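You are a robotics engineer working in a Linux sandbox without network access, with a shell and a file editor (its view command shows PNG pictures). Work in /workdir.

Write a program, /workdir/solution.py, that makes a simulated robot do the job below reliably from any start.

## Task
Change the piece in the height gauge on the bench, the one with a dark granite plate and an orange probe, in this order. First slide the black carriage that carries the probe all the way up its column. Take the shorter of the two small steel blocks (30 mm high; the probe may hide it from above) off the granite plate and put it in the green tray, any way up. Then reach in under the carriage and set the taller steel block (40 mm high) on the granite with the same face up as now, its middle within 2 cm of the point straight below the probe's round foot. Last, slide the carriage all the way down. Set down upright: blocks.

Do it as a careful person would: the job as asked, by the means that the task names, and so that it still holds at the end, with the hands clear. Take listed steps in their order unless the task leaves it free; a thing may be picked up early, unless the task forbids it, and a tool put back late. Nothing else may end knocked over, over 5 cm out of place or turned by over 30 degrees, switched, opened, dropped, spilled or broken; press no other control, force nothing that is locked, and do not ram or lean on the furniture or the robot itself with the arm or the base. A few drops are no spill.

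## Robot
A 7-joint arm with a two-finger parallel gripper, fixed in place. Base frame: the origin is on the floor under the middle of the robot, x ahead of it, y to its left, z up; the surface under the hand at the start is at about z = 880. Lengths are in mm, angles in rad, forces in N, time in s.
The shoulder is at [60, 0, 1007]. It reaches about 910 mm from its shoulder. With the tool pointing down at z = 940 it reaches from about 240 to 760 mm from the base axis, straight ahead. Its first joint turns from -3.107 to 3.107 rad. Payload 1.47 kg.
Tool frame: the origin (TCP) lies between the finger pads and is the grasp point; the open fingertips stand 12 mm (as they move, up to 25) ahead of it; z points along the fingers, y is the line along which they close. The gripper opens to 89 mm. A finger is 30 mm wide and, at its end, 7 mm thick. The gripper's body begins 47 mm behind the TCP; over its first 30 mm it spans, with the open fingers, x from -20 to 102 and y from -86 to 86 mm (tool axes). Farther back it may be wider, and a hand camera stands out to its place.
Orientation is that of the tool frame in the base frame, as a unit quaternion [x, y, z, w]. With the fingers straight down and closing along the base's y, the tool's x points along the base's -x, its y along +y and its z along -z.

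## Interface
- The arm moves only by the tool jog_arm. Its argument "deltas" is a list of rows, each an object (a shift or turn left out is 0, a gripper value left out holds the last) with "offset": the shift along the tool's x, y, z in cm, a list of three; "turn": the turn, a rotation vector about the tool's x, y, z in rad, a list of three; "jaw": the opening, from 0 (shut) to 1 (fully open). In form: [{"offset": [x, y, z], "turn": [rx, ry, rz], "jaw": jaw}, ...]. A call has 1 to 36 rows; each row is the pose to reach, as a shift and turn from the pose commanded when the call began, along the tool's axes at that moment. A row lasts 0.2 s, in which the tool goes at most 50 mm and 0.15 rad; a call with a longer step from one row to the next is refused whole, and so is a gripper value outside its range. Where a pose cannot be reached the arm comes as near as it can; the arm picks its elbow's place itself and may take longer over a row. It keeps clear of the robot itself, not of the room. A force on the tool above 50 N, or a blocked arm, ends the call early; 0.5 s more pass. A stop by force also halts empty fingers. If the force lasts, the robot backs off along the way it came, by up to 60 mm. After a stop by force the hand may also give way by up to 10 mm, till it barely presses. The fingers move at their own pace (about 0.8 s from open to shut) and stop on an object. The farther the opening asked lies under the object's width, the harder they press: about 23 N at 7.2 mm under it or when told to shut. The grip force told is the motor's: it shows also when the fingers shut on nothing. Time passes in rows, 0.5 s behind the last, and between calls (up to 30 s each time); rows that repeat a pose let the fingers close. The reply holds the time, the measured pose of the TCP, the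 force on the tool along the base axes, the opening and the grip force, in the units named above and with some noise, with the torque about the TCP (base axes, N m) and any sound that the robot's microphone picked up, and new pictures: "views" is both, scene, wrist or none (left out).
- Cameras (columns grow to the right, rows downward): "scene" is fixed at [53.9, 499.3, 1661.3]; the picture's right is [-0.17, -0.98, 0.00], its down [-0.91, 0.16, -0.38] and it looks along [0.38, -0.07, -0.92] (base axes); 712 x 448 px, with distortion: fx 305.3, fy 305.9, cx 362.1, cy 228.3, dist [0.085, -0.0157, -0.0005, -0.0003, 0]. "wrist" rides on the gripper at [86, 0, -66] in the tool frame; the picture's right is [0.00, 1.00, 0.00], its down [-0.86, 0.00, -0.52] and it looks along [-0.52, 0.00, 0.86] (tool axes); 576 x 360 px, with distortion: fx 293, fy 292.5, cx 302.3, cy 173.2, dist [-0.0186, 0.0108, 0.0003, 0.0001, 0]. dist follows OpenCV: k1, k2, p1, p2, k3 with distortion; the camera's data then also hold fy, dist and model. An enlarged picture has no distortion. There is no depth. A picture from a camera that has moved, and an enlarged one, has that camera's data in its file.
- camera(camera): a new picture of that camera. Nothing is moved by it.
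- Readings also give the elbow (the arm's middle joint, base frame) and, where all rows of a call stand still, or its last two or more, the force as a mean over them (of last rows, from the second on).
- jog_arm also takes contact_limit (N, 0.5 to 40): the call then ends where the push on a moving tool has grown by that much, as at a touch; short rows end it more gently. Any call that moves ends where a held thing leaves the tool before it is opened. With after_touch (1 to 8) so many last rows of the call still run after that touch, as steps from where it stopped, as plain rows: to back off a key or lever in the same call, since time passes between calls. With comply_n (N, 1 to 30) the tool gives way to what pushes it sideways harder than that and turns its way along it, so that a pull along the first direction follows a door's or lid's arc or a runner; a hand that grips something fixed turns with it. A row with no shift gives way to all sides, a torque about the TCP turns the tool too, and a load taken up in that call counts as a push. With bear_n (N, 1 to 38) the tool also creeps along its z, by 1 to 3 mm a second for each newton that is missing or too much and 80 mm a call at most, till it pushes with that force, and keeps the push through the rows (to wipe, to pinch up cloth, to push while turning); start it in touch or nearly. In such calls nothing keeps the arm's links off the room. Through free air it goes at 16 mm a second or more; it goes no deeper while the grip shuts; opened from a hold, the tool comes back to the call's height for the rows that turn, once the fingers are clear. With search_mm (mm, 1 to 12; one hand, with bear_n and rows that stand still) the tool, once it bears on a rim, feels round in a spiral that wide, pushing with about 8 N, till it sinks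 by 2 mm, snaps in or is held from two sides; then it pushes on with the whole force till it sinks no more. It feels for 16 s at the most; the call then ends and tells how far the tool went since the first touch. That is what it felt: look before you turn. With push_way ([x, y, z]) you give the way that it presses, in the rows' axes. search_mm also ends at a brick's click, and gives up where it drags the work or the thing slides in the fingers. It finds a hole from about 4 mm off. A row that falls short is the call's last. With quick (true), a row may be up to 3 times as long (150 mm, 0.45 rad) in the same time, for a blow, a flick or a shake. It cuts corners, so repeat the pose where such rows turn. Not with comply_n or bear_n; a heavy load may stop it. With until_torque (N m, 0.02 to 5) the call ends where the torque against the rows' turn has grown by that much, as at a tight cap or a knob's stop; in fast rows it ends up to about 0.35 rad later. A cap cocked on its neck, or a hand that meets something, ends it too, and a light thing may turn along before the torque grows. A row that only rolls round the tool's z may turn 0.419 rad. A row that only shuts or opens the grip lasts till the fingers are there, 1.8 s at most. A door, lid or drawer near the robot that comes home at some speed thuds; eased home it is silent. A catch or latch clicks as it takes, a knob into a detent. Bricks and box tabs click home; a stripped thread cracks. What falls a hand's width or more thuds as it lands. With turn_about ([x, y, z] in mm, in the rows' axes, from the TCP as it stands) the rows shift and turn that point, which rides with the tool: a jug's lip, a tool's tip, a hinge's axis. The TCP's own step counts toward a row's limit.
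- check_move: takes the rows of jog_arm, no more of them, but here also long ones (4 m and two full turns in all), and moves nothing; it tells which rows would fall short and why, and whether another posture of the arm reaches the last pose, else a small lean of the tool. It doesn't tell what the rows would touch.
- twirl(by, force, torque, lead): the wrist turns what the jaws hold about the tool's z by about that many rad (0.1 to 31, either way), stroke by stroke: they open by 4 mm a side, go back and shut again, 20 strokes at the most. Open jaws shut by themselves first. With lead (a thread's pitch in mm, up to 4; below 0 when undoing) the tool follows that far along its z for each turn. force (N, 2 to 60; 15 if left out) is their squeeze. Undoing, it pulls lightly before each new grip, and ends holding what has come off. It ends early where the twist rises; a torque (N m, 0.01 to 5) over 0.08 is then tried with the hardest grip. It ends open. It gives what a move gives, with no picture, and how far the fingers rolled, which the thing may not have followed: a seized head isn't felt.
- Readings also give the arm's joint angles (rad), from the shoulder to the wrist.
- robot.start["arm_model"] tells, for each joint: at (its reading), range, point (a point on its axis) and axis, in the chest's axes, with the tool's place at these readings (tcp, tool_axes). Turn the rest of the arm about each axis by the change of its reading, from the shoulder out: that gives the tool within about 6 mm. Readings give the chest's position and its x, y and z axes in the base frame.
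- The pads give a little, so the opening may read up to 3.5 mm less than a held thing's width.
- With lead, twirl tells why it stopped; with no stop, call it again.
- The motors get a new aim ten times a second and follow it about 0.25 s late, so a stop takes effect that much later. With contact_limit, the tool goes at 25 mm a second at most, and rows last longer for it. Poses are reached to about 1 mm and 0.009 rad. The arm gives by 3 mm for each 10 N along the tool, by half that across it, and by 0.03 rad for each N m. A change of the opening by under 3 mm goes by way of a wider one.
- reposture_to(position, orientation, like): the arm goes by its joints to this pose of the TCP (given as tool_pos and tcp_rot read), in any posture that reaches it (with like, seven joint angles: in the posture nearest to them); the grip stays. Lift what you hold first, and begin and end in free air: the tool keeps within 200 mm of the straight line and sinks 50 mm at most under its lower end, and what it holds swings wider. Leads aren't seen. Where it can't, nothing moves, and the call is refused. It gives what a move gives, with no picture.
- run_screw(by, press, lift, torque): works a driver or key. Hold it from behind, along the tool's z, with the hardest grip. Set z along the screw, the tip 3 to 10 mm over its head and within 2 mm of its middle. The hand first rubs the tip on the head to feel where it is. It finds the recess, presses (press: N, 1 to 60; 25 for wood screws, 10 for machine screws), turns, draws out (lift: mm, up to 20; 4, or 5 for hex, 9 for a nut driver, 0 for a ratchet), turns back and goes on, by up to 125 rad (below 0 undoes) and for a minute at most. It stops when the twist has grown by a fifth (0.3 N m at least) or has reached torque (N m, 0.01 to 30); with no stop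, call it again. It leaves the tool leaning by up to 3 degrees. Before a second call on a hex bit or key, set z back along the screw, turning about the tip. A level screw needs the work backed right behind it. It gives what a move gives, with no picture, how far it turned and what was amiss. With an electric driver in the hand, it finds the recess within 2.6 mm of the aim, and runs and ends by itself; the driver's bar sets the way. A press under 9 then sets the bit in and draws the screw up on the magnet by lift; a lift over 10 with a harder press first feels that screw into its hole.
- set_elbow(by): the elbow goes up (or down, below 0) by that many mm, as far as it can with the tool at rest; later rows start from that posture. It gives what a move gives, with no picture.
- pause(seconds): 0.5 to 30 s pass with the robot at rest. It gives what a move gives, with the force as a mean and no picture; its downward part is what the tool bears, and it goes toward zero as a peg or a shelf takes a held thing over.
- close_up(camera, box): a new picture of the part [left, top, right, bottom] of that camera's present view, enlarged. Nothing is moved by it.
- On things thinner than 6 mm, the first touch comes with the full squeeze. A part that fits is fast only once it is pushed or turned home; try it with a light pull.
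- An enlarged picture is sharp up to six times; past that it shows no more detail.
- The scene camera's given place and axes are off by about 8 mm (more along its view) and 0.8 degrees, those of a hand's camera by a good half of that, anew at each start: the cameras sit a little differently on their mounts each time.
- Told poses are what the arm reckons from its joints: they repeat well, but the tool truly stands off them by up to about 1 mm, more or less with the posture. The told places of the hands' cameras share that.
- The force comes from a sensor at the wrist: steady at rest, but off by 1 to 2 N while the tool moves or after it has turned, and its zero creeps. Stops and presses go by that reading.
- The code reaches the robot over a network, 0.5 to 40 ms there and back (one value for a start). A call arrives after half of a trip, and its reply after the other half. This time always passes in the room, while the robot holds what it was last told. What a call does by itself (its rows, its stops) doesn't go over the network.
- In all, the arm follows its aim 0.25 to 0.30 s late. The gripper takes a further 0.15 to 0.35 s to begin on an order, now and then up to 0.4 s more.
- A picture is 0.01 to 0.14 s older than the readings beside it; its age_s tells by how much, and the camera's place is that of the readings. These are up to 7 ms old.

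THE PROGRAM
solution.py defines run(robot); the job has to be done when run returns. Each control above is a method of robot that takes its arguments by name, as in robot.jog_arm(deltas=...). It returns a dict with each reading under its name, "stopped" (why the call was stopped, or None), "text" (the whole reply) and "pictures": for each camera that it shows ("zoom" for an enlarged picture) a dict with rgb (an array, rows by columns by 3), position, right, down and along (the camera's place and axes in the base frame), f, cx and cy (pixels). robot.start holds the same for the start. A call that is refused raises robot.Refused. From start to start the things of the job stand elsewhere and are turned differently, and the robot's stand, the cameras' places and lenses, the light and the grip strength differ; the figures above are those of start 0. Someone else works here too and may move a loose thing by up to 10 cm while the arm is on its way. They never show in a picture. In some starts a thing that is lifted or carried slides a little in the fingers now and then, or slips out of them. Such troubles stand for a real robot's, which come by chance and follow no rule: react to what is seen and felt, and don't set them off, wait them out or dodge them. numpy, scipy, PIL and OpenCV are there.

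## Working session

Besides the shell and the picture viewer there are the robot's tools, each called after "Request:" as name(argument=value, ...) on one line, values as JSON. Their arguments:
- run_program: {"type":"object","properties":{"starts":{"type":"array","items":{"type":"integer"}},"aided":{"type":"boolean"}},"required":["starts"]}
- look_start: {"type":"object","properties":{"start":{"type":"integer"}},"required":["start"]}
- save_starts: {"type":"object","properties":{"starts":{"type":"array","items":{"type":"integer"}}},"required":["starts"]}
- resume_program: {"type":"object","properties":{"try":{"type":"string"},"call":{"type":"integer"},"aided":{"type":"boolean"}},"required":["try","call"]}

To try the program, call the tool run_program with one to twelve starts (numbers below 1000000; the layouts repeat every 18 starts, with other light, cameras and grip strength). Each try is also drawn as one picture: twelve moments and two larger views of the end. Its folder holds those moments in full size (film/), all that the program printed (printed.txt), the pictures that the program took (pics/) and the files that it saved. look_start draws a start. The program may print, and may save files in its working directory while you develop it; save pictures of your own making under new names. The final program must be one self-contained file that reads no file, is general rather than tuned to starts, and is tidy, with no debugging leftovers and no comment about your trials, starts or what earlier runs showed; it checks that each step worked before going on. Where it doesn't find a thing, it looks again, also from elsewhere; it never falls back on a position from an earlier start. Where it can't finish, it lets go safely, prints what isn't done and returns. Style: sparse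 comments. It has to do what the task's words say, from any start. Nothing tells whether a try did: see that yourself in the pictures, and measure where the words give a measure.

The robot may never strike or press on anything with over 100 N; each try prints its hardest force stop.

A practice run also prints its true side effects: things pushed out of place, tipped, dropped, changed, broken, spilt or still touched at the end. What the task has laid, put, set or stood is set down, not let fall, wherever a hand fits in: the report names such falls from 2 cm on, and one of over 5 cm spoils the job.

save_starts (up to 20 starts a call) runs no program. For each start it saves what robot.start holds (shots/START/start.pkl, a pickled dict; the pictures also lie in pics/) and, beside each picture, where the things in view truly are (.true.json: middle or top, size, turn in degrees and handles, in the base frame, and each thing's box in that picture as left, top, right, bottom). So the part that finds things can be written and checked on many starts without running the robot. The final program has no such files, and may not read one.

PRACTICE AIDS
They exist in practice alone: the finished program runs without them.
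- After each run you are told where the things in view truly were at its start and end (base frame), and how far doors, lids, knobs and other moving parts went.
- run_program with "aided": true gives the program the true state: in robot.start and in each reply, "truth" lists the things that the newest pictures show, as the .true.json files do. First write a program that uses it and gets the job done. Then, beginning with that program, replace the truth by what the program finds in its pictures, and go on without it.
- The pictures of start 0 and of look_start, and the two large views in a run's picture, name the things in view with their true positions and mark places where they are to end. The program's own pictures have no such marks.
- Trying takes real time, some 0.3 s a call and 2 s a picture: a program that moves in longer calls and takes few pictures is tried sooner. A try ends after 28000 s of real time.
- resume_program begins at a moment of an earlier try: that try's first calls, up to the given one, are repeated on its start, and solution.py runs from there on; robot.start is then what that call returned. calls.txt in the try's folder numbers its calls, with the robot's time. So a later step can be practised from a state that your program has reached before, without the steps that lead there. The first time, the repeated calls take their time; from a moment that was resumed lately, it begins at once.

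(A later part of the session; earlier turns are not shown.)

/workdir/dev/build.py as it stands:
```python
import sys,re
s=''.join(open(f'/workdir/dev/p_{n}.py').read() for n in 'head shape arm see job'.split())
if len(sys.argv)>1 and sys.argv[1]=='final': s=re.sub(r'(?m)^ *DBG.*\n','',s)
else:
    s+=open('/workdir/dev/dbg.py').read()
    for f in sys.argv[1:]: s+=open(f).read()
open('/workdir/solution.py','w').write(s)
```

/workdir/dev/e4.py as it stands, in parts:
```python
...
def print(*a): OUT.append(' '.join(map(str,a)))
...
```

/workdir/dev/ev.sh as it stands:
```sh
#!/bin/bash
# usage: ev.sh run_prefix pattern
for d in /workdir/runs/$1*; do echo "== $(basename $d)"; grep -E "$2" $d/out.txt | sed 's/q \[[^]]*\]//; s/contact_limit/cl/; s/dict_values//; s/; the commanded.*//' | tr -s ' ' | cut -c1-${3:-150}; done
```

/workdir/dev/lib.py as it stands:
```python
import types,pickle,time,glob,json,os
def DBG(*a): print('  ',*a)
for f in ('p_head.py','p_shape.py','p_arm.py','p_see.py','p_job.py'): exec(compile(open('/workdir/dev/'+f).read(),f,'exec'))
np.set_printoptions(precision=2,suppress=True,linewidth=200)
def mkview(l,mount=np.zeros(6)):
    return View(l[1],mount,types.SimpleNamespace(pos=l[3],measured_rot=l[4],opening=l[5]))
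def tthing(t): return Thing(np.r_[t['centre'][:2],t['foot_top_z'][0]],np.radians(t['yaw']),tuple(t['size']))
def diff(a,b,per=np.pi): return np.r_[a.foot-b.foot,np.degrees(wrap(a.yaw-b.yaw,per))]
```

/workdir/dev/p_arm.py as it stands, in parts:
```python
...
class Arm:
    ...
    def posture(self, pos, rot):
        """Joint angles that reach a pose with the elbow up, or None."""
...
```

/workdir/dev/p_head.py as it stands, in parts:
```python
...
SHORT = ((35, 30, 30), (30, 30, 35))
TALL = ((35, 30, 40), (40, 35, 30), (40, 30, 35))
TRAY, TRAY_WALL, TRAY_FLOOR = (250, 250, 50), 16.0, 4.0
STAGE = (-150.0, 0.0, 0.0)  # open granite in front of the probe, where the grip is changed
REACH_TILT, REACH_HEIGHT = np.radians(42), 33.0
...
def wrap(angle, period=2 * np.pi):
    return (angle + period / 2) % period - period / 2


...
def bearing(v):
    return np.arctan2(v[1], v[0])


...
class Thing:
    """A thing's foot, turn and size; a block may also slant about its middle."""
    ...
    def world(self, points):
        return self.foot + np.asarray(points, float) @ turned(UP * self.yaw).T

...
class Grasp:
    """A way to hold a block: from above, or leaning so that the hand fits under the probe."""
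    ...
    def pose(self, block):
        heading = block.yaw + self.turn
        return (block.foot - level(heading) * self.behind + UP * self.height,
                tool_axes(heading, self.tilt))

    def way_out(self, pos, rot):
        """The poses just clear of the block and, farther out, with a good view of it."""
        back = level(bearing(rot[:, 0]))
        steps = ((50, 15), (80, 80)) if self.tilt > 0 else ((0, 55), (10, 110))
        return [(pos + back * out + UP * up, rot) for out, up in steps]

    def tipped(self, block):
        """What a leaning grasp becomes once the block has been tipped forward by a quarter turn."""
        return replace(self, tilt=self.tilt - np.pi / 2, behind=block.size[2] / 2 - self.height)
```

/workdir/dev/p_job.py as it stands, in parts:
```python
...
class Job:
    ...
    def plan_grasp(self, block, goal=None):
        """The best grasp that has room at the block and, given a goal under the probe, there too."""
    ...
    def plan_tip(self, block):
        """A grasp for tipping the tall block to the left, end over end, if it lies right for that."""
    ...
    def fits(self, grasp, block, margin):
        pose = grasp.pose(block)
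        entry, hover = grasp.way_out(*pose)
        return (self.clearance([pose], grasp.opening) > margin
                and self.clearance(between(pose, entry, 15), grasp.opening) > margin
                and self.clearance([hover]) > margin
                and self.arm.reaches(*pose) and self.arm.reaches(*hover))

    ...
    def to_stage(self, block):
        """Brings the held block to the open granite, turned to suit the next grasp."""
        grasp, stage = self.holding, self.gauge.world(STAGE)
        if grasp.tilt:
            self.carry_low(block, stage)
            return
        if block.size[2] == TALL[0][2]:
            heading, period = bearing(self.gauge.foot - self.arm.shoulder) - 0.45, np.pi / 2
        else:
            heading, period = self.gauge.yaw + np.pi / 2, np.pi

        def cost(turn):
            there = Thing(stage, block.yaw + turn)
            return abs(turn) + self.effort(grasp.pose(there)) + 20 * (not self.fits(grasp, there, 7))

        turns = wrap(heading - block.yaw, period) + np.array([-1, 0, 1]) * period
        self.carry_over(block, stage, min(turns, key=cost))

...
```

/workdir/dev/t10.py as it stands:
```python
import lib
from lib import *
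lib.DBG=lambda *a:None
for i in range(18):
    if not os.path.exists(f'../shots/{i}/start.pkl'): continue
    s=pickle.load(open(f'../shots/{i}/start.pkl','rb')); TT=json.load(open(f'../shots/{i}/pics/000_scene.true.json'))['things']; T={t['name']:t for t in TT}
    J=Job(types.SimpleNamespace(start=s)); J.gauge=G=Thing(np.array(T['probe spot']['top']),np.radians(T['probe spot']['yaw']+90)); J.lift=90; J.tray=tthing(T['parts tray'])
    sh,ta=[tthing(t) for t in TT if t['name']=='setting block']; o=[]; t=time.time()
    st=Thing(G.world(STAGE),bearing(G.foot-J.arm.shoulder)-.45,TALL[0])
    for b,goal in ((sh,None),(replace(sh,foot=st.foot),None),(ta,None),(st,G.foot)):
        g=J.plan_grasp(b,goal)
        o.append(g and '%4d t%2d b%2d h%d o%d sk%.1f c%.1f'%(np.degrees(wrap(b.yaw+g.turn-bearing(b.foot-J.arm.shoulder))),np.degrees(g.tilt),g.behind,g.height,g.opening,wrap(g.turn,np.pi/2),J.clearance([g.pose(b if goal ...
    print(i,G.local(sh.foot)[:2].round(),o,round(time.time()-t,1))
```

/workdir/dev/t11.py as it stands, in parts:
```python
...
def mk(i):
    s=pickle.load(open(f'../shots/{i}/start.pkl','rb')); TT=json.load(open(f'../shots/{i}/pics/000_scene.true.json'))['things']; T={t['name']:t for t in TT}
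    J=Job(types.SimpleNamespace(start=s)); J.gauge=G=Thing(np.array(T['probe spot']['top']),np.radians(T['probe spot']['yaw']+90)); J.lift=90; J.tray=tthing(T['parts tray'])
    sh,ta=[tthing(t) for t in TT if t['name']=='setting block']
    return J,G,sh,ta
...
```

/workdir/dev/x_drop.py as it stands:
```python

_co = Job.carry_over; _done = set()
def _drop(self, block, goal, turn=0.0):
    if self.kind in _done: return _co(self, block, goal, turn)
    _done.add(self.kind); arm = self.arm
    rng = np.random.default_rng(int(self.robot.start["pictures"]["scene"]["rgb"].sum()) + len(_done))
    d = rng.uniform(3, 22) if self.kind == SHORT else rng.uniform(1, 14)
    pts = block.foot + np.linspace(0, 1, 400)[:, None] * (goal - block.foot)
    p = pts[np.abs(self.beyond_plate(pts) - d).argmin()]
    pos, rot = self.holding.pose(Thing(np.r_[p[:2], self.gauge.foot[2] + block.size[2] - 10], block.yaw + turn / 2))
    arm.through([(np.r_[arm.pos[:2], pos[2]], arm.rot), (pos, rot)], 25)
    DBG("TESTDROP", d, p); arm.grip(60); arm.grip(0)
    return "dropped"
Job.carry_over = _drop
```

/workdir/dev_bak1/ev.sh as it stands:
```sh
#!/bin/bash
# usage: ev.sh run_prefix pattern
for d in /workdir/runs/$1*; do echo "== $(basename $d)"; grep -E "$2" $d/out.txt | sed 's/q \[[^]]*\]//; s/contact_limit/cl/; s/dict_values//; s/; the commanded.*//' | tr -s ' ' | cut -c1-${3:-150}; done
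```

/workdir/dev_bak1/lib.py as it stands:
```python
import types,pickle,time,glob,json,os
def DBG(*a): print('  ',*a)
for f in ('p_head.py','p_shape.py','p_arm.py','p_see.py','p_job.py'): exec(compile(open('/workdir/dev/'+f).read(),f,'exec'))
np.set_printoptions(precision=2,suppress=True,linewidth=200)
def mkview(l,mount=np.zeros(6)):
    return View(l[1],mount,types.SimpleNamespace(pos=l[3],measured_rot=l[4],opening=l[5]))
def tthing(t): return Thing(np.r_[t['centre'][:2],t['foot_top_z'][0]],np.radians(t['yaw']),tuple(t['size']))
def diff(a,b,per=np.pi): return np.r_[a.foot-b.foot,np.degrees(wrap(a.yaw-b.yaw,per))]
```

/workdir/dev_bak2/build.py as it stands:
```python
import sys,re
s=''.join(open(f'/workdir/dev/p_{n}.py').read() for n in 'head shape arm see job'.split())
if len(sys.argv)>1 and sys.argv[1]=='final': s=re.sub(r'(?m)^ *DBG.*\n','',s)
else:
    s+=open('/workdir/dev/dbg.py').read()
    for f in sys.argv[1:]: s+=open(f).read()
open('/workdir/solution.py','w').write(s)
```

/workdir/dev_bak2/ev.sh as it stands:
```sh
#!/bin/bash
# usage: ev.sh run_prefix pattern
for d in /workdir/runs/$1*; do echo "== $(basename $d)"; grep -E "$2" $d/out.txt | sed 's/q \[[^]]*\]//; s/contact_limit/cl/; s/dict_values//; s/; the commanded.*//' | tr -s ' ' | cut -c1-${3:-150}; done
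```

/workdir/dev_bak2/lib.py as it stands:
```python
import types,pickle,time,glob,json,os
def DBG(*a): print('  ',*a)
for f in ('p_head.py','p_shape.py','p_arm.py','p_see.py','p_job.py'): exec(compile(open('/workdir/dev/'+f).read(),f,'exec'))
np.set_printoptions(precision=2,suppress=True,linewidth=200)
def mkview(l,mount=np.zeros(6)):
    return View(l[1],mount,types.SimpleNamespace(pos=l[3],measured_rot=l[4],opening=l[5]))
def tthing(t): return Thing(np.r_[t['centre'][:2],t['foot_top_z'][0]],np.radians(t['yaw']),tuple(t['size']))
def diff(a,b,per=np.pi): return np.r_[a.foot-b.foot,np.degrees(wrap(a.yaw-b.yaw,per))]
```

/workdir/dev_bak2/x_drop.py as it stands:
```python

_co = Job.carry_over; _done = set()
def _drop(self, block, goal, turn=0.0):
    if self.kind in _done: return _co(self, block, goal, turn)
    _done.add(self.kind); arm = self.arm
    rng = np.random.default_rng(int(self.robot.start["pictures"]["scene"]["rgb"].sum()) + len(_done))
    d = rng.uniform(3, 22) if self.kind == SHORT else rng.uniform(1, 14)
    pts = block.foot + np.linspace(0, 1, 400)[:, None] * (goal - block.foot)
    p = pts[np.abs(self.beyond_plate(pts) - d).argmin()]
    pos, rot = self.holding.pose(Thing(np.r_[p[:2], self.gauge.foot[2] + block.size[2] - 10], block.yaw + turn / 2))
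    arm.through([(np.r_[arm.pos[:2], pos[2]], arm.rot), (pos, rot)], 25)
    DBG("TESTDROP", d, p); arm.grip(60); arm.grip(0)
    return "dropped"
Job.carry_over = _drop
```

Request:
run_program(starts=[7,14,20,6], aided=true)

```text
start 7: the program ran to its end; ended at 1580 s after 1257 calls; force stops 0; side effects: setting block tipped; comparator carriage was not taken as far as it goes; picture: runs/010_start7/film.png
truly, at the start (base frame, mm): probe carriage middle [526.0, -664.0, 1107.0], slid to 40.0 (shut 0.0, open 90.0); setting block middle [485.0, -641.0, 945.0], turned -62.0 degrees; parts tray middle [318.0, -247.0, 905.0], turned -135.0 degrees; setting block middle [125.0, -595.0, 900.0], turned -28.0 degrees; probe spot top [481.0, -622.0, 930.0], turned -135.0 degrees
truly, at the end (base frame, mm): probe carriage middle [526.0, -664.0, 1147.0], slid to -0.0 (shut 0.0, open 90.0); setting block middle [318.0, -243.0, 899.0], turned -60.0 degrees; parts tray middle [318.0, -247.0, 905.0], turned -135.0 degrees; setting block middle [374.0, -516.0, 947.0], turned -43.0 degrees; probe spot top [481.0, -622.0, 930.0], turned -135.0 degrees; probe plunger middle [481.0, -622.0, 1042.0], slid to -0.0 (shut 0.0, open 60.0); route card middle [131.0, -704.0, 880.0], turned -132.0 degrees; rubber stamp middle [311.0, -834.0, 919.0], turned -135.0 degrees; zero button middle [482.0, -857.0, 985.0], slid to -0.0 (shut 0.0, open 3.0); calibration pallet middle [639.0, -321.0, 953.0], turned -135.0 degrees
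truly, parts that move: probe carriage slides from 0 (shut) to 90 (open) mm: 40 at the start, -0 to 40 on the way, -0 at the end; probe plunger slides from 0 (shut) to 60 (open) mm: -0 at the start, -0 to -0 on the way, -0 at the end; right swing clamp of pallet twenty-three turns from 0 (shut) to 95 (open) degrees: 0 at the start, 0 to 0 on the way, 0 at the end; zero button slides from 0 (shut) to 3 (open) mm: -0 at the start, -0 to -0 on the way, -0 at the end; left swing clamp of pallet twenty-three turns from 0 (shut) to 95 (open) degrees: 0 at the start, 0 to 0 on the way, 0 at the end; spray bottle trigger turns from 0 (shut) to 20 (open) degrees: -0 at the start, -0 to -0 on the way, -0 at the end
Could not set the tall block under the probe: the tall block would not go under the probe
Could not set the tall block under the probe: the tall block would not go under the probe
Could not set the tall block under the probe: the tall block would not go under the probe
Not done: set the tall block under the probe; slide the carriage down

start 14: the program ran to its end; ended at 389 s after 264 calls; force stops 0; side effects: none; picture: runs/010_start14/film.png
truly, at the start (base frame, mm): probe carriage middle [522.0, 596.0, 1107.0], slid to 40.0 (shut 0.0, open 90.0); setting block middle [481.0, 552.0, 945.0], turned -45.0 degrees; parts tray middle [117.0, 342.0, 905.0], turned -44.0 degrees; setting block middle [341.0, 246.0, 900.0], turned 108.0 degrees; probe spot top [481.0, 552.0, 930.0], turned -45.0 degrees
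truly, at the end (base frame, mm): probe carriage middle [522.0, 596.0, 1057.0], slid to 90.0 (shut 0.0, open 90.0); setting block middle [108.0, 339.0, 899.0], turned -45.0 degrees; parts tray middle [114.0, 339.0, 905.0], turned -45.0 degrees; setting block middle [481.0, 550.0, 950.0], turned -45.0 degrees; probe spot top [481.0, 552.0, 930.0], turned -45.0 degrees; probe plunger middle [481.0, 552.0, 992.0], slid to 40.0 (shut 0.0, open 60.0); zero button middle [715.0, 553.0, 985.0], slid to -0.0 (shut 0.0, open 3.0); parts brush middle [572.0, 813.0, 897.0], turned 43.0 degrees; rubber stamp middle [693.0, 382.0, 919.0], turned -45.0 degrees
truly, parts that move: probe carriage slides from 0 (shut) to 90 (open) mm: 40 at the start, -0 to 90 on the way, 90 at the end; probe plunger slides from 0 (shut) to 60 (open) mm: -0 at the start, -0 to 40 on the way, 40 at the end; zero button slides from 0 (shut) to 3 (open) mm: -0 at the start, -0 to -0 on the way, -0 at the end; spray bottle trigger turns from 0 (shut) to 20 (open) degrees: -0 at the start, -0 to -0 on the way, -0 at the end
Done: short block in the tray, tall block under the probe, carriage down.

start 20: the program ran to its end; ended at 368 s after 247 calls; force stops 0; side effects: pass tray was pushed out of place; picture: runs/010_start20/film.png
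truly, at the start (base frame, mm): probe carriage middle [596.0, -522.0, 1107.0], slid to 40.0 (shut 0.0, open 90.0); setting block middle [552.0, -481.0, 945.0], turned -135.0 degrees; parts tray middle [342.0, -146.0, 905.0], turned -47.0 degrees; setting block middle [149.0, -267.0, 900.0], turned -60.0 degrees; probe spot top [552.0, -481.0, 930.0], turned -135.0 degrees
truly, at the end (base frame, mm): probe carriage middle [596.0, -522.0, 1057.0], slid to 90.0 (shut 0.0, open 90.0); setting block middle [303.0, -96.0, 899.0], turned -124.0 degrees; parts tray middle [304.0, -100.0, 905.0], turned -55.0 degrees; setting block middle [551.0, -479.0, 950.0], turned -70.0 degrees; probe spot top [552.0, -481.0, 930.0], turned -135.0 degrees; probe plunger middle [552.0, -481.0, 992.0], slid to 40.0 (shut 0.0, open 60.0); right swing clamp of pallet twenty-three middle [841.0, -420.0, 1134.0], turned to 0.0 degrees (shut 0.0, open 95.0); calibration pallet middle [710.0, -179.0, 953.0], turned -135.0 degrees; parts brush middle [813.0, -573.0, 897.0], turned -47.0 degrees; fixture pallet middle [938.0, -407.0, 1065.0], turned -135.0 degrees; cast housing middle [957.0, -426.0, 1102.0], turned -117.0 degrees; rubber stamp middle [382.0, -693.0, 919.0], turned -135.0 degrees
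truly, parts that move: probe carriage slides from 0 (shut) to 90 (open) mm: 40 at the start, -0 to 90 on the way, 90 at the end; probe plunger slides from 0 (shut) to 60 (open) mm: -0 at the start, -0 to 40 on the way, 40 at the end; zero button slides from 0 (shut) to 3 (open) mm: -0 at the start, -0 to -0 on the way, -0 at the end; right swing clamp of pallet twenty-three turns from 0 (shut) to 95 (open) degrees: 0 at the start, 0 to 0 on the way, 0 at the end; left swing clamp of pallet twenty-three turns from 0 (shut) to 95 (open) degrees: 0 at the start, 0 to 0 on the way, 0 at the end; spray bottle trigger turns from 0 (shut) to 20 (open) degrees: -0 at the start, -0 to -0 on the way, -0 at the end
Done: short block in the tray, tall block under the probe, carriage down.

start 6: the program ran to its end; ended at 1502 s after 1230 calls; force stops 0; side effects: setting block tipped; comparator carriage was not taken as far as it goes; picture: runs/010_start6/film.png
truly, at the start (base frame, mm): probe carriage middle [526.0, -664.0, 1107.0], slid to 40.0 (shut 0.0, open 90.0); setting block middle [484.0, -612.0, 945.0], turned -84.0 degrees; parts tray middle [318.0, -247.0, 905.0], turned -135.0 degrees; setting block middle [52.0, -556.0, 900.0], turned -99.0 degrees; probe spot top [481.0, -622.0, 930.0], turned -135.0 degrees
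truly, at the end (base frame, mm): probe carriage middle [526.0, -664.0, 1147.0], slid to -0.0 (shut 0.0, open 90.0); setting block middle [318.0, -242.0, 899.0], turned -84.0 degrees; parts tray middle [318.0, -247.0, 905.0], turned -135.0 degrees; setting block middle [375.0, -518.0, 945.0], turned -45.0 degrees; probe spot top [481.0, -622.0, 930.0], turned -135.0 degrees; probe plunger middle [481.0, -622.0, 1042.0], slid to -0.0 (shut 0.0, open 60.0); route card middle [131.0, -704.0, 880.0], turned -132.0 degrees; rubber stamp middle [311.0, -834.0, 919.0], turned -135.0 degrees; calibration pallet middle [639.0, -321.0, 953.0], turned -135.0 degrees; right swing clamp of pallet twenty-three middle [771.0, -561.0, 1134.0], turned to 0.0 degrees (shut 0.0, open 95.0)
truly, parts that move: probe carriage slides from 0 (shut) to 90 (open) mm: 40 at the start, -0 to 40.1 on the way, -0 at the end; probe plunger slides from 0 (shut) to 60 (open) mm: -0 at the start, -0 to -0 on the way, -0 at the end; right swing clamp of pallet twenty-three turns from 0 (shut) to 95 (open) degrees: 0 at the start, 0 to 0 on the way, 0 at the end; spray bottle trigger turns from 0 (shut) to 20 (open) degrees: -0 at the start, -0 to -0 on the way, -0 at the end; left swing clamp of pallet twenty-three turns from 0 (shut) to 95 (open) degrees: 0 at the start, 0 to 0 on the way, 0 at the end; zero button slides from 0 (shut) to 3 (open) mm: -0 at the start, -0 to -0 on the way, -0 at the end
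Could not set the tall block under the probe: the tall block would not go under the probe
Could not set the tall block under the probe: the tall block would not go under the probe
Could not set the tall block under the probe: the tall block would not go under the probe
Not done: set the tall block under the probe; slide the carriage down
```

```bash
cd /workdir/dev && for s in 7 6; do ./ev.sh 010_start$s 'TALL at|TIP|GRASP|LABEL|TESTDROP|BLOCK|REPOST' 170 | head -26; done; ./ev.sh 010_start14 'REPOST' 220; ./ev.sh 010_start20 'TESTDROP|TRAY|GRASP|PERCH|BLOCK|stopped|grip 0' 150 | head -30
```

```text
== 010_start7
BLOCK 0.82 T(125.4 -594.8 882.0 153d 35x30x40) 2 [0.56, 0.57, 0.82, 0.46, 0.51]
BLOCK 0.86 T(484.7 -639.8 932.0 117d 35x30x30) 2 [0.86, 0.45, 0.3, 0.5, -0.32]
GRASP G(turn 180 tilt 42 b28 h33 o54) 7.00
REPOSTURE [ 1.46 0.25 -2.58 1.51 0.14 1.84 -2.14] [-0.979, -0.204, 0.009, 1.518, 0.003, 1.824, -2.002] time: 101.1 tool_pos: [276.0, -312.9, 1220.1] tcp_rot: [0.87, 0.493
BLOCK 0.81 T(414.4 -686.8 932.0 110d 35x30x30) 2 [0.81, 0.27, 0.07, 0.42, 0.09]
GRASP G(turn 191 tilt 42 b13 h33 o60) 7.00
BLOCK 0.93 T(375.7 -515.3 932.0 122d 35x30x30) 2 [0.93, 0.36, 0.25, 0.56, 0.02]
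GRASP G(turn 270 tilt 0 b0 h29 o59) 7.00
TESTDROP 14.40 [ 352.18 -404.91 911.69]
BLOCK 0.33 T(381.4 -378.1 882.0 216d 35x30x30) 2 [0.33, 0.22, 0.32, -0.0, -0.32]
BLOCK 0.34 T(389.1 -369.8 882.0 43d 35x30x40) 2 [0.09, 0.25, 0.34, 0.07, 0.28]
BLOCK 0.33 T(369.3 -393.4 882.0 116d 35x30x40) 2 [0.24, 0.19, 0.33, -0.32, 0.3]
BLOCK 0.24 T(339.4 -369.1 886.0 36d 35x30x30) 2 [0.24, 0.09, 0.08, 0.17, -0.14]
GRASP G(turn 90 tilt 0 b0 h38 o54) 7.00
BLOCK 0.95 T(318.9 -242.5 886.0 119d 35x30x30) 2 [0.95, 0.57, 0.53, 0.64, 0.59]
BLOCK 0.89 T(125.9 -594.3 882.0 152d 35x30x40) 2 [0.63, 0.64, 0.89, 0.42, 0.63]
TALL at [-269.57 -232.53 -50. ] False
GRASP G(turn 0 tilt 0 b0 h29 o54) 7.00
TESTDROP 10.91 [ 213.44 -566.68 899.53]
BLOCK 0.91 T(199.0 -512.5 882.0 101d 40x30x35) 2 [0.61, 0.52, 0.6, 0.74, 0.91]
TALL at [-276.16 -123.04 -50. ] True
GRASP G(turn 0 tilt 0 b0 h29 o54) 7.00
BLOCK 0.90 T(375.1 -514.2 932.0 46d 40x30x35) 2 [0.47, 0.6, 0.58, 0.68, 0.9]
TALL at [-150.88 0.81 0. ] True
GRASP G(turn 0 tilt 0 b0 h29 o54) 7.00
== 010_start6
BLOCK 0.92 T(51.5 -558.1 880.3 81d 35x30x40) 2 [0.56, 0.65, 0.92, -0.35, 0.63]
REPOSTURE [-0.39 -0.38 -0.86 1.51 -0.3 1.88 0.3 ] [-1.548, -0.202, -0.042, 1.513, -0.01, 1.829, 0.016] time: 32.0 tool_pos: [48.8, -380.2, 1220.7] tcp_rot: [-0.695, 0.719
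BLOCK 0.88 T(484.7 -613.9 930.3 96d 35x30x30) 2 [0.88, 0.53, 0.47, 0.39, 0.44]
GRASP G(turn 180 tilt 42 b13 h33 o54) 7.00
BLOCK 0.94 T(373.7 -519.4 930.3 96d 35x30x30) 2 [0.94, 0.56, 0.43, 0.57, 0.36]
GRASP G(turn 0 tilt 0 b0 h29 o54) 7.00
TESTDROP 21.61 [ 350.17 -399.63 908.9 ]
BLOCK 0.25 T(346.4 -369.0 884.3 18d 35x30x30) 2 [0.25, -0.06, 0.06, -0.1, -0.19]
BLOCK 0.29 T(340.4 -386.4 884.3 93d 40x30x35) 2 [0.21, 0.1, 0.22, 0.28, 0.29]
BLOCK 0.35 T(319.2 -392.0 884.3 94d 40x30x35) 2 [0.3, 0.25, -0.43, 0.33, 0.35]
GRASP G(turn 90 tilt 0 b0 h29 o54) 7.00
BLOCK 1.00 T(318.6 -243.5 884.3 96d 35x30x30) 2 [1.0, 0.55, 0.59, 0.73, 0.58]
BLOCK 0.93 T(52.4 -557.8 880.3 80d 35x30x40) 2 [0.44, 0.42, 0.93, 0.35, 0.5]
TALL at [-349.01 -256.22 -50. ] False
GRASP G(turn 0 tilt 0 b0 h29 o54) 7.00
TESTDROP 7.02 [ 233.91 -535.46 908.52]
BLOCK 0.92 T(185.6 -508.2 880.3 55d 40x35x30) 2 [0.65, 0.45, 0.5, 0.92, 0.61]
TALL at [-290.4 -126.71 -50. ] True
GRASP G(turn 0 tilt 0 b0 h29 o59) 7.00
BLOCK 0.91 T(376.1 -520.7 930.3 45d 40x35x30) 2 [0.58, 0.36, 0.39, 0.91, 0.55]
TALL at [-147.35 -0.25 0. ] True
GRASP G(turn 0 tilt 0 b0 h29 o59) 7.00
BLOCK 0.92 T(375.4 -520.4 930.3 45d 40x35x30) 2 [0.62, 0.28, 0.51, 0.92, 0.53]
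TALL at [-148.01 -0.53 0. ] True
GRASP G(turn 0 tilt 0 b0 h29 o59) 7.00
== 010_start14
REPOSTURE [ 2.31 -0.46 -0.92 1.49 -0.39 1.91 -1.63] [0.902, -0.202, 0.03, 1.517, 0.007, 1.826, -2.011] time: 354.5 tool_pos: [284.6, 307.7, 1219.9] tcp_rot: [0.098, 0.995, 0.002, 0.0] force: [-0.1, -0.1, -0.3] torque: [0
== 010_start20
TRAY 0.53 T(341.7 -141.3 879.6 43d 250x250x50)
BLOCK 0.92 T(149.7 -267.2 879.6 120d 35x30x40) 2 [0.53, 0.59, 0.92, 0.47, 0.59]
grip 0 17.60 [ 658.7 -478.4 1113.6] [0.1 0.1 0.4]
jog 18 {'cl': 10} [ 658.9 -478.2 1153.7] err [ 0.2 0.2 -11.4] 0.00 F [ 2. 1.6 -7.7] 17.60 stopped in row 14: the force on the tool changed by as much 
BLOCK 0.90 T(551.7 -482.0 929.6 46d 35x30x30) 2 [0.9, 0.57, 0.22, -0.22, 0.53]
GRASP G(turn 270 tilt 42 b13 h33 o59) 7.00
BLOCK 0.90 T(496.6 -544.2 929.6 48d 35x30x30) 2 [0.9, 0.39, 0.26, 0.47, -0.11]
GRASP G(turn 270 tilt 42 b13 h33 o59) 7.00
grip 0 34.70 [ 486.9 -535.3 962.2] [-0.3 0.9 0.3]
jog 11 {'cl': 5} [ 435.5 -367.3 968.7] err [-0.4 0.5 13.12] 0.01 F [ 0.5 -1. 1.4] 34.70 stopped in row 5: the force on the tool changed by as much as 
BLOCK 0.97 T(448.7 -379.7 929.6 48d 35x30x30) 2 [0.97, 0.3, 0.4, 0.74, 0.11]
GRASP G(turn 0 tilt 0 b0 h29 o54) 7.00
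grip 0 30.00 [ 448. -379.8 958. ] [-0.1 0.6 0.4]
TESTDROP 14.74 [ 404.86 -282.4 909.16]
grip 0 0.00 [ 404.9 -282.5 978.5] [0.1 0.2 0.1]
TRAY 0.70 T(303.8 -97.0 879.6 35d 250x250x50)
BLOCK 0.95 T(402.2 -279.2 879.6 56d 35x30x30) 2 [0.95, 0.81, 0.5, 0.51, 0.52]
GRASP G(turn 270 tilt 0 b17 h29 o59) 7.00
grip 0 34.70 [ 388.5 -269.8 908.6] [ 0.1 0.2 -0.2]
jog 32 {'cl': 5} [289.6 -87.3 914.5] err [-0.5 0.5 8.92] 0.00 F [-0.2 -0.4 -2.1] 34.70 stopped in row 29: the force on the tool changed by as much as 
BLOCK 0.99 T(303.3 -97.3 883.6 55d 35x30x30) 2 [0.99, 0.64, 0.54, 0.72, 0.56]
BLOCK 0.97 T(149.3 -267.3 879.6 119d 35x30x40) 2 [0.5, 0.49, 0.97, 0.5, 0.47]
GRASP G(turn 0 tilt 0 b0 h29 o54) 7.00
grip 0 30.00 [ 149. -267.8 908.6] [ 0. 0.7 -0.1]
jog 13 {} [ 197. -283.6 988.5] err [-153.47 57.52 -0.08] 0.07 F [ 2. 1.1 -1.8] 0.00 stopped in row 8: the held thing left the tool
TESTDROP 11.69 [ 350.47 -341.12 913.54]
grip 0 0.00 [ 194.3 -283.9 989.5] [ 0.3 0.5 -0.2]
BLOCK 0.97 T(147.4 -272.3 879.6 119d 35x30x40) 2 [0.53, 0.64, 0.97, -0.2, 0.69]
GRASP G(turn 0 tilt 0 b0 h29 o54) 7.00
```

```bash
cd /workdir/dev && cat > t20.py <<'E'
from t11 import *
for i in (6,7,0,9,17,11,1,2,3):
    J,G,sh,ta=mk(i); a=J.arm; J.places={SHORT:J.tray.foot}
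    print(i,round(np.hypot(*(G.foot-a.shoulder)[:2])),round(np.degrees(wrap(G.yaw-bearing(G.foot-a.shoulder)))))
    for sx in (-150,-175):
        row=[]
        for hd in (90,75,60,105,-90,-75):
            b=Thing(G.world([sx,0,0]),G.yaw+np.radians(hd),TALL[1])
            g=Grasp(0,REACH_TILT,13,33,59); out=[]
            for gg in (g,g.tipped(b)):
                p=gg.pose(b); e,h=gg.way_out(*p)
                for pp in (p,h):
                    q=a.posture(*pp); out.append(-1 if q is None else q[3])
            row.append('%d:%s %d%d'%(hd,'%.2f'%min(out),J.fits(g,b,7),J.fits(g.tipped(b),b,7)))
        print('   ',sx,' | '.join(row))
E
python3 t20.py
```

```text
6 751 11
    -150 90:-1.00 01 | 75:0.95 11 | 60:-1.00 10 | 105:-1.00 01 | -90:-1.00 10 | -75:-1.00 10
    -175 90:-1.00 01 | 75:1.12 11 | 60:0.72 11 | 105:-1.00 01 | -90:0.80 11 | -75:-1.00 10
7 751 11
    -150 90:-1.00 01 | 75:0.95 11 | 60:-1.00 10 | 105:-1.00 01 | -90:-1.00 10 | -75:-1.00 10
    -175 90:-1.00 01 | 75:1.12 11 | 60:0.72 11 | 105:-1.00 01 | -90:0.80 11 | -75:-1.00 10
0 739 -3
    -150 90:1.07 11 | 75:-1.00 10 | 60:-1.00 10 | 105:-1.00 01 | -90:0.82 11 | -75:0.84 11
    -175 90:1.23 11 | 75:0.77 11 | 60:-1.00 10 | 105:0.75 11 | -90:1.04 11 | -75:1.08 11
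9 740 4
    -150 90:0.72 11 | 75:0.88 11 | 60:-1.00 10 | 105:-1.00 01 | -90:1.02 11 | -75:-1.00 10
    -175 90:0.97 11 | 75:1.10 11 | 60:-1.00 10 | 105:-1.00 01 | -90:1.19 11 | -75:0.67 10
17 714 -16
    -150 90:0.65 10 | 75:-1.00 10 | 60:-1.00 10 | 105:1.18 11 | -90:-1.00 01 | -75:0.98 11
    -175 90:0.91 11 | 75:-1.00 10 | 60:-1.00 10 | 105:1.30 11 | -90:-1.00 01 | -75:1.12 11
11 727 -8
    -150 90:0.98 11 | 75:-1.00 10 | 60:-1.00 10 | 105:0.89 11 | -90:0.53 01 | -75:1.12 11
    -175 90:1.15 11 | 75:0.58 10 | 60:-1.00 10 | 105:1.11 11 | -90:0.88 11 | -75:1.29 11
1 694 -8
    -150 90:1.22 11 | 75:0.76 11 | 60:-1.00 10 | 105:1.14 11 | -90:0.98 11 | -75:1.32 11
    -175 90:1.35 11 | 75:1.00 11 | 60:-1.00 10 | 105:1.31 11 | -90:1.15 11 | -75:1.46 11
2 688 -1
    -150 90:1.36 11 | 75:1.12 11 | 60:0.53 10 | 105:0.86 11 | -90:1.32 11 | -75:1.16 11
    -175 90:1.48 11 | 75:1.28 11 | 60:0.91 11 | 105:1.08 11 | -90:1.44 11 | -75:1.32 11
3 687 1
    -150 90:1.33 11 | 75:1.17 11 | 60:0.67 10 | 105:0.79 11 | -90:1.37 11 | -75:1.13 11
    -175 90:1.45 11 | 75:1.32 11 | 60:0.97 11 | 105:1.03 11 | -90:1.49 11 | -75:1.29 11
```

```bash
cd /workdir/dev && python3 - <<'E'
j=open('p_job.py').read()
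j=j.replace('''        if block.size[2] == TALL[0][2]:
            heading, period = bearing(self.gauge.foot - self.arm.shoulder) - 0.45, np.pi / 2
        else:
            heading, period = self.gauge.yaw + np.pi / 2, np.pi
''','''        aside, period = (-0.45, np.pi / 2) if block.size[2] == TALL[0][2] else (np.pi / 2, np.pi)
        heading = bearing(stage - self.arm.shoulder) + aside
''')
open('p_job.py','w').write(j)
s=open('p_head.py').read().replace('STAGE = (-150.0','STAGE = (-160.0'); open('p_head.py','w').write(s)
E
cat > t20.py <<'E'
from t11 import *
for i in range(18):
    if i in (4,16): continue
    J,G,sh,ta=mk(i); a=J.arm; J.places={SHORT:J.tray.foot}
    st=G.world(STAGE); az=bearing(st-a.shoulder); row=[]
    for hd in (80,85,90,95,100):
        row.append(''.join('%d'%(J.plan_tip(Thing(st,az+np.radians(hd),s)) is not None) for s in TALL))
    for hd in (-0.45,0,np.pi/2-0.45,np.pi/2):
        g=J.plan_grasp(Thing(st,az+hd,TALL[0]),G.foot); row.append('%d/%d'%(np.degrees(wrap(g.turn,np.pi/2)),g.behind) if g else 'None')
    row.append([J.plan_tip(Thing(st,az+hd,TALL[0])) is not None for hd in (-0.45,np.pi/2-0.45)])
    print(i,*row)
E
python3 t20.py
```

```text
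0 111 111 111 111 000 0/13 0/13 0/13 0/13 [False, False]
1 111 111 111 111 111 0/13 0/20 0/13 0/20 [True, True]
2 111 111 111 111 111 0/13 0/13 0/13 0/13 [True, True]
3 111 111 111 111 111 0/13 0/13 0/13 0/13 [True, True]
5 111 111 111 111 000 0/13 0/13 0/13 0/13 [False, False]
6 111 111 111 000 000 0/13 0/13 0/13 0/13 [False, False]
7 111 111 111 011 000 0/13 0/13 0/13 0/13 [False, False]
8 111 111 111 111 111 0/13 0/20 0/13 0/20 [True, True]
9 111 111 111 111 000 0/13 0/13 0/13 0/13 [False, False]
10 111 111 111 111 000 0/13 0/13 0/13 0/13 [False, False]
11 111 111 111 111 111 0/13 0/13 0/13 0/13 [False, False]
12 111 111 111 111 011 0/13 0/13 0/13 0/13 [False, False]
13 111 111 111 111 111 0/13 0/13 0/13 0/13 [True, True]
14 111 111 111 111 111 0/13 0/20 0/13 0/20 [True, True]
15 111 111 111 111 111 0/13 0/13 0/13 0/13 [False, False]
17 111 111 111 111 111 0/13 0/13 0/13 0/13 [False, False]
```

```bash
cd /workdir/dev && python3 - <<'E'
j=open('p_job.py').read()
j=j.replace('''        aside, period = (-0.45, np.pi / 2) if block.size[2] == TALL[0][2] else (np.pi / 2, np.pi)
        heading = bearing(stage - self.arm.shoulder) + aside
''','''        heading = bearing(stage - self.arm.shoulder) + (1.47 if self.fallen else -0.45)
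        period = np.pi / 2 if block.size[2] == TALL[0][2] else np.pi
''')
open('p_job.py','w').write(j)
E
sed -i 's/(80,85,90,95,100)/(72,76,80,84,88,92)/; s/for hd in (-0.45,0,np.pi\/2-0.45,np.pi\/2)/for hd in (-0.45,-0.1,np.pi\/2-0.45,1.47)/' t20.py; python3 t20.py; python3 t10.py 2>&1 | tail -40 | cut -c1-200; python3 build.py x_drop.py
```

```text
0 000 111 111 111 111 111 0/13 0/13 0/13 0/13 [False, False]
1 111 111 111 111 111 111 0/13 0/13 0/13 0/13 [True, True]
2 111 111 111 111 111 111 0/13 0/13 0/13 0/13 [True, True]
3 111 111 111 111 111 111 0/13 0/13 0/13 0/13 [True, True]
5 000 111 111 111 111 111 0/13 0/13 0/13 0/13 [False, False]
6 000 000 111 111 111 111 0/13 0/13 0/13 0/13 [False, False]
7 000 000 111 111 111 111 0/13 0/13 0/13 0/13 [False, False]
8 111 111 111 111 111 111 0/13 0/13 0/13 0/13 [True, True]
9 000 111 111 111 111 111 0/13 0/13 0/13 0/13 [False, False]
10 000 111 111 111 111 111 0/13 0/13 0/13 0/13 [False, False]
11 111 111 111 111 111 111 0/13 0/13 0/13 0/13 [False, False]
12 111 111 111 111 111 111 0/13 0/13 0/13 0/13 [False, False]
13 111 111 111 111 111 111 0/13 0/13 0/13 0/13 [True, True]
14 111 111 111 111 111 111 0/13 0/13 0/13 0/13 [True, True]
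15 111 111 111 111 111 111 0/13 0/13 0/13 0/13 [False, False]
17 111 111 111 111 111 111 0/13 0/13 0/13 0/13 [False, False]
0 [ 16. -11.] [' -15 t42 b28 h33 o54 sk0.0 c8.8', ' 162 t 0 b 0 h29 o54 sk0.0 c12.2', ' -73 t 0 b 0 h29 o54 sk0.0 c12.2', ' -26 t42 b13 h33 o54 sk0.0 c10.9'] 1.3
1 [0. 0.] ['  -7 t42 b13 h33 o59 sk0.0 c10.9', ' -99 t 0 b 0 h29 o54 sk0.0 c12.2', ' 173 t 0 b 0 h29 o54 sk0.0 c12.2', ' -28 t42 b13 h33 o54 sk0.0 c10.9'] 1.2
2 [0. 0.] ['   0 t42 b13 h33 o59 sk0.0 c10.9', '  89 t 0 b 0 h29 o54 sk0.0 c12.2', '-168 t 0 b 0 h29 o54 sk0.0 c12.2', ' -25 t42 b13 h33 o54 sk0.0 c10.9'] 1.3
3 [0. 0.] ['   0 t42 b13 h33 o59 sk0.0 c10.9', ' -89 t 0 b 0 h29 o54 sk0.0 c12.2', ' 163 t 0 b 0 h29 o54 sk0.0 c12.2', ' -25 t42 b13 h33 o54 sk0.0 c10.9'] 1.2
5 [-16.  11.] ['  22 t42 b13 h33 o54 sk0.0 c11.1', '-157 t 0 b 0 h29 o54 sk0.0 c12.2', ' -65 t 0 b 0 h29 o54 sk0.0 c12.2', ' -26 t42 b13 h33 o54 sk0.0 c10.9'] 1.2
6 [-5.  9.] [' -28 t42 b13 h33 o54 sk0.0 c11.1', ' 154 t 0 b 0 h29 o54 sk0.0 c12.2', ' 171 t 0 b 0 h29 o54 sk0.0 c12.2', ' -22 t42 b13 h33 o54 sk0.0 c10.9'] 1.1
7 [ 16. -11.] ['  -5 t42 b28 h33 o54 sk0.0 c8.2', ' 176 t 0 b 0 h29 o54 sk0.0 c12.2', '  55 t 0 b 0 h29 o54 sk0.0 c12.2', ' -22 t42 b13 h33 o54 sk0.0 c10.9'] 1.3
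8 [0. 0.] ['  -7 t42 b13 h33 o59 sk0.0 c10.9', ' -99 t 0 b 0 h29 o54 sk0.0 c12.2', '-156 t 0 b 0 h29 o54 sk0.0 c12.2', ' -28 t42 b13 h33 o54 sk0.0 c10.9'] 1.2
9 [0. 0.] ['   4 t42 b13 h33 o59 sk0.0 c10.9', ' -84 t 0 b 0 h29 o54 sk0.0 c12.2', '-101 t 0 b 0 h29 o59 sk0.0 c9.7', ' -24 t42 b13 h33 o54 sk0.0 c10.9'] 1.2
10 [ 11. -13.] [' -16 t42 b24 h33 o54 sk0.0 c8.2', ' 163 t 0 b 0 h29 o54 sk0.0 c12.2', ' -35 t 0 b17 h38 o43 sk0.0 c5.1', ' -24 t42 b13 h33 o54 sk0.0 c10.9'] 2.0
11 [0. 0.] ['  -7 t42 b13 h33 o59 sk0.0 c10.9', '-100 t 0 b 0 h29 o54 sk0.0 c12.2', '-120 t 0 b 0 h29 o54 sk0.0 c12.2', ' -27 t42 b13 h33 o54 sk0.0 c10.9'] 1.2
12 [  3. -13.] [' -31 t42 b16 h33 o54 sk0.0 c7.1', ' -35 t 0 b 0 h29 o54 sk0.0 c12.2', '-112 t 0 b 0 h29 o54 sk0.0 c12.2', ' -28 t42 b13 h33 o54 sk0.0 c10.9'] 1.2
13 [  7. -16.] [' -18 t42 b20 h33 o54 sk0.0 c7.5', ' 160 t 0 b 0 h29 o54 sk0.0 c12.2', ' -69 t 0 b 0 h29 o54 sk0.0 c12.2', ' -25 t42 b13 h33 o54 sk0.0 c10.9'] 1.3
14 [0. 0.] ['  -7 t42 b13 h33 o59 sk0.0 c10.9', ' -99 t 0 b 0 h29 o54 sk0.0 c12.2', '-113 t 0 b 0 h29 o54 sk0.0 c12.2', ' -28 t42 b13 h33 o54 sk0.0 c10.9'] 1.3
15 [-4.  8.] [' -17 t42 b13 h33 o54 sk0.0 c11.1', ' -19 t 0 b 0 h29 o54 sk0.0 c12.2', ' -98 t 0 b 0 h29 o54 sk0.0 c12.2', ' -27 t42 b13 h33 o54 sk0.0 c10.9'] 1.2
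17 [16.  4.] ['  33 t42 b24 h33 o59 sk0.0 c9.0', ' -61 t 0 b 0 h29 o54 sk0.0 c12.2', ' -67 t 0 b 0 h29 o54 sk0.0 c12.2', ' -30 t42 b13 h33 o54 sk0.0 c10.9'] 1.1
```

```bash
cd /workdir/dev && sed -i 's/(1.47 if self.fallen/(1.5 if self.fallen/' p_job.py && python3 build.py x_drop.py
```

```text
(no output)
```

Request:
run_program(starts=[7,6,10,5], aided=true)

```text
start 7: the program ran to its end; ended at 182 s after 114 calls; force stops 0; side effects: comparator carriage was not taken as far as it goes; picture: runs/011_start7/film.png
truly, at the start (base frame, mm): probe carriage middle [526.0, -664.0, 1107.0], slid to 40.0 (shut 0.0, open 90.0); setting block middle [485.0, -641.0, 945.0], turned -62.0 degrees; parts tray middle [318.0, -247.0, 905.0], turned -135.0 degrees; setting block middle [125.0, -595.0, 900.0], turned -28.0 degrees; probe spot top [481.0, -622.0, 930.0], turned -135.0 degrees
truly, at the end (base frame, mm): probe carriage middle [526.0, -664.0, 1147.0], slid to -0.0 (shut 0.0, open 90.0); setting block middle [375.0, -368.0, 895.0], turned -109.0 degrees; parts tray middle [303.0, -229.0, 905.0], turned -139.0 degrees; setting block middle [125.0, -595.0, 900.0], turned -28.0 degrees; probe spot top [481.0, -622.0, 930.0], turned -135.0 degrees; probe plunger middle [481.0, -622.0, 1042.0], slid to -0.0 (shut 0.0, open 60.0); calibration pallet middle [639.0, -321.0, 953.0], turned -135.0 degrees; right swing clamp of pallet twenty-three middle [771.0, -561.0, 1134.0], turned to 0.0 degrees (shut 0.0, open 95.0)
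truly, parts that move: probe carriage slides from 0 (shut) to 90 (open) mm: 40 at the start, -0 to 40 on the way, -0 at the end; probe plunger slides from 0 (shut) to 60 (open) mm: -0 at the start, -0 to -0 on the way, -0 at the end; right swing clamp of pallet twenty-three turns from 0 (shut) to 95 (open) degrees: 0 at the start, 0 to 0 on the way, 0 at the end; zero button slides from 0 (shut) to 3 (open) mm: -0 at the start, -0 to -0 on the way, -0 at the end; left swing clamp of pallet twenty-three turns from 0 (shut) to 95 (open) degrees: 0 at the start, 0 to 0 on the way, 0 at the end; spray bottle trigger turns from 0 (shut) to 20 (open) degrees: -0 at the start, -0 to -0 on the way, -0 at the end
Could not put the short block in the tray: the hand has no room at the block
Could not put the short block in the tray: the hand has no room at the block
Could not put the short block in the tray: the hand has no room at the block
Not done: put the short block in the tray; set the tall block under the probe; slide the carriage down

start 6: the program ran to its end; ended at 461 s after 303 calls; force stops 0; side effects: none; picture: runs/011_start6/film.png
truly, at the start (base frame, mm): probe carriage middle [526.0, -664.0, 1107.0], slid to 40.0 (shut 0.0, open 90.0); setting block middle [484.0, -612.0, 945.0], turned -84.0 degrees; parts tray middle [318.0, -247.0, 905.0], turned -135.0 degrees; setting block middle [52.0, -556.0, 900.0], turned -99.0 degrees; probe spot top [481.0, -622.0, 930.0], turned -135.0 degrees
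truly, at the end (base frame, mm): probe carriage middle [526.0, -664.0, 1057.0], slid to 90.0 (shut 0.0, open 90.0); setting block middle [293.0, -221.0, 899.0], turned -39.0 degrees; parts tray middle [293.0, -213.0, 905.0], turned -144.0 degrees; setting block middle [478.0, -621.0, 950.0], turned 27.0 degrees; probe spot top [481.0, -622.0, 930.0], turned -135.0 degrees; probe plunger middle [481.0, -622.0, 992.0], slid to 40.0 (shut 0.0, open 60.0); right swing clamp of pallet twenty-three middle [771.0, -561.0, 1134.0], turned to 0.0 degrees (shut 0.0, open 95.0); calibration pallet middle [639.0, -321.0, 953.0], turned -135.0 degrees; parts brush middle [743.0, -714.0, 897.0], turned -47.0 degrees; fixture pallet middle [867.0, -549.0, 1065.0], turned -135.0 degrees; cast housing middle [886.0, -568.0, 1102.0], turned -117.0 degrees; rubber stamp middle [311.0, -834.0, 919.0], turned -135.0 degrees
truly, parts that move: probe carriage slides from 0 (shut) to 90 (open) mm: 40 at the start, -0 to 90 on the way, 90 at the end; probe plunger slides from 0 (shut) to 60 (open) mm: -0 at the start, -0 to 40 on the way, 40 at the end; right swing clamp of pallet twenty-three turns from 0 (shut) to 95 (open) degrees: 0 at the start, 0 to 0 on the way, 0 at the end; spray bottle trigger turns from 0 (shut) to 20 (open) degrees: -0 at the start, -0 to -0 on the way, -0 at the end; left swing clamp of pallet twenty-three turns from 0 (shut) to 95 (open) degrees: 0 at the start, 0 to 0 on the way, 0 at the end; zero button slides from 0 (shut) to 3 (open) mm: -0 at the start, -0 to -0 on the way, -0 at the end
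Done: short block in the tray, tall block under the probe, carriage down.

start 10: the program ran to its end; ended at 454 s after 311 calls; force stops 0; side effects: none; picture: runs/011_start10/film.png
truly, at the start (base frame, mm): probe carriage middle [664.0, 525.0, 1107.0], slid to 40.0 (shut 0.0, open 90.0); setting block middle [639.0, 479.0, 945.0], turned 23.0 degrees; parts tray middle [247.0, 318.0, 905.0], turned -45.0 degrees; setting block middle [459.0, 284.0, 900.0], turned 180.0 degrees; probe spot top [622.0, 481.0, 930.0], turned -45.0 degrees
truly, at the end (base frame, mm): probe carriage middle [664.0, 525.0, 1057.0], slid to 90.0 (shut 0.0, open 90.0); setting block middle [248.0, 328.0, 899.0], turned 34.0 degrees; parts tray middle [227.0, 326.0, 905.0], turned -42.0 degrees; setting block middle [622.0, 480.0, 950.0], turned 125.0 degrees; probe spot top [622.0, 481.0, 930.0], turned -45.0 degrees; probe plunger middle [622.0, 481.0, 992.0], slid to 40.0 (shut 0.0, open 60.0); right swing clamp of pallet twenty-three middle [562.0, 770.0, 1134.0], turned to 0.0 degrees (shut 0.0, open 95.0); calibration pallet middle [321.0, 639.0, 953.0], turned -45.0 degrees; zero button middle [857.0, 482.0, 985.0], slid to -0.0 (shut 0.0, open 3.0); parts brush middle [714.0, 742.0, 897.0], turned 43.0 degrees; fixture pallet middle [549.0, 867.0, 1065.0], turned -45.0 degrees; rubber stamp middle [834.0, 311.0, 919.0], turned -45.0 degrees; cast housing middle [568.0, 886.0, 1102.0], turned -27.0 degrees
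truly, parts that move: probe carriage slides from 0 (shut) to 90 (open) mm: 40 at the start, -0 to 90 on the way, 90 at the end; probe plunger slides from 0 (shut) to 60 (open) mm: -0 at the start, -0 to 40 on the way, 40 at the end; right swing clamp of pallet twenty-three turns from 0 (shut) to 95 (open) degrees: 0 at the start, 0 to 0 on the way, 0 at the end; zero button slides from 0 (shut) to 3 (open) mm: -0 at the start, -0 to -0 on the way, -0 at the end; spray bottle trigger turns from 0 (shut) to 20 (open) degrees: -0 at the start, -0 to -0 on the way, -0 at the end; left swing clamp of pallet twenty-three turns from 0 (shut) to 95 (open) degrees: 0 at the start, 0 to 0 on the way, 0 at the end
Done: short block in the tray, tall block under the probe, carriage down.

start 5: the program ran to its end; ended at 507 s after 353 calls; force stops 0; side effects: none; picture: runs/011_start5/film.png
truly, at the start (base frame, mm): probe carriage middle [593.0, 596.0, 1107.0], slid to 40.0 (shut 0.0, open 90.0); setting block middle [532.0, 549.0, 945.0], turned 72.0 degrees; parts tray middle [177.0, 389.0, 905.0], turned -45.0 degrees; setting block middle [423.0, 129.0, 900.0], turned -46.0 degrees; probe spot top [551.0, 552.0, 930.0], turned -45.0 degrees
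truly, at the end (base frame, mm): probe carriage middle [593.0, 596.0, 1057.0], slid to 90.0 (shut 0.0, open 90.0); setting block middle [182.0, 388.0, 899.0], turned 73.0 degrees; parts tray middle [177.0, 389.0, 905.0], turned -45.0 degrees; setting block middle [547.0, 547.0, 950.0], turned 45.0 degrees; probe spot top [551.0, 552.0, 930.0], turned -45.0 degrees; probe plunger middle [551.0, 552.0, 992.0], slid to 40.0 (shut 0.0, open 60.0); right swing clamp of pallet twenty-three middle [491.0, 841.0, 1134.0], turned to 0.0 degrees (shut 0.0, open 95.0); calibration pallet middle [250.0, 710.0, 953.0], turned -45.0 degrees; zero button middle [786.0, 553.0, 985.0], slid to -0.0 (shut 0.0, open 3.0); parts brush middle [643.0, 813.0, 897.0], turned 43.0 degrees; fixture pallet middle [478.0, 938.0, 1065.0], turned -45.0 degrees; rubber stamp middle [764.0, 382.0, 919.0], turned -45.0 degrees; cast housing middle [497.0, 957.0, 1102.0], turned -27.0 degrees
truly, parts that move: probe carriage slides from 0 (shut) to 90 (open) mm: 40 at the start, -0 to 90 on the way, 90 at the end; probe plunger slides from 0 (shut) to 60 (open) mm: -0 at the start, -0 to 40 on the way, 40 at the end; zero button slides from 0 (shut) to 3 (open) mm: -0 at the start, -0 to -0 on the way, -0 at the end; right swing clamp of pallet twenty-three turns from 0 (shut) to 95 (open) degrees: 0 at the start, 0 to 0 on the way, 0 at the end; spray bottle trigger turns from 0 (shut) to 20 (open) degrees: -0 at the start, -0 to -0 on the way, -0 at the end
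Done: short block in the tray, tall block under the probe, carriage down.
```

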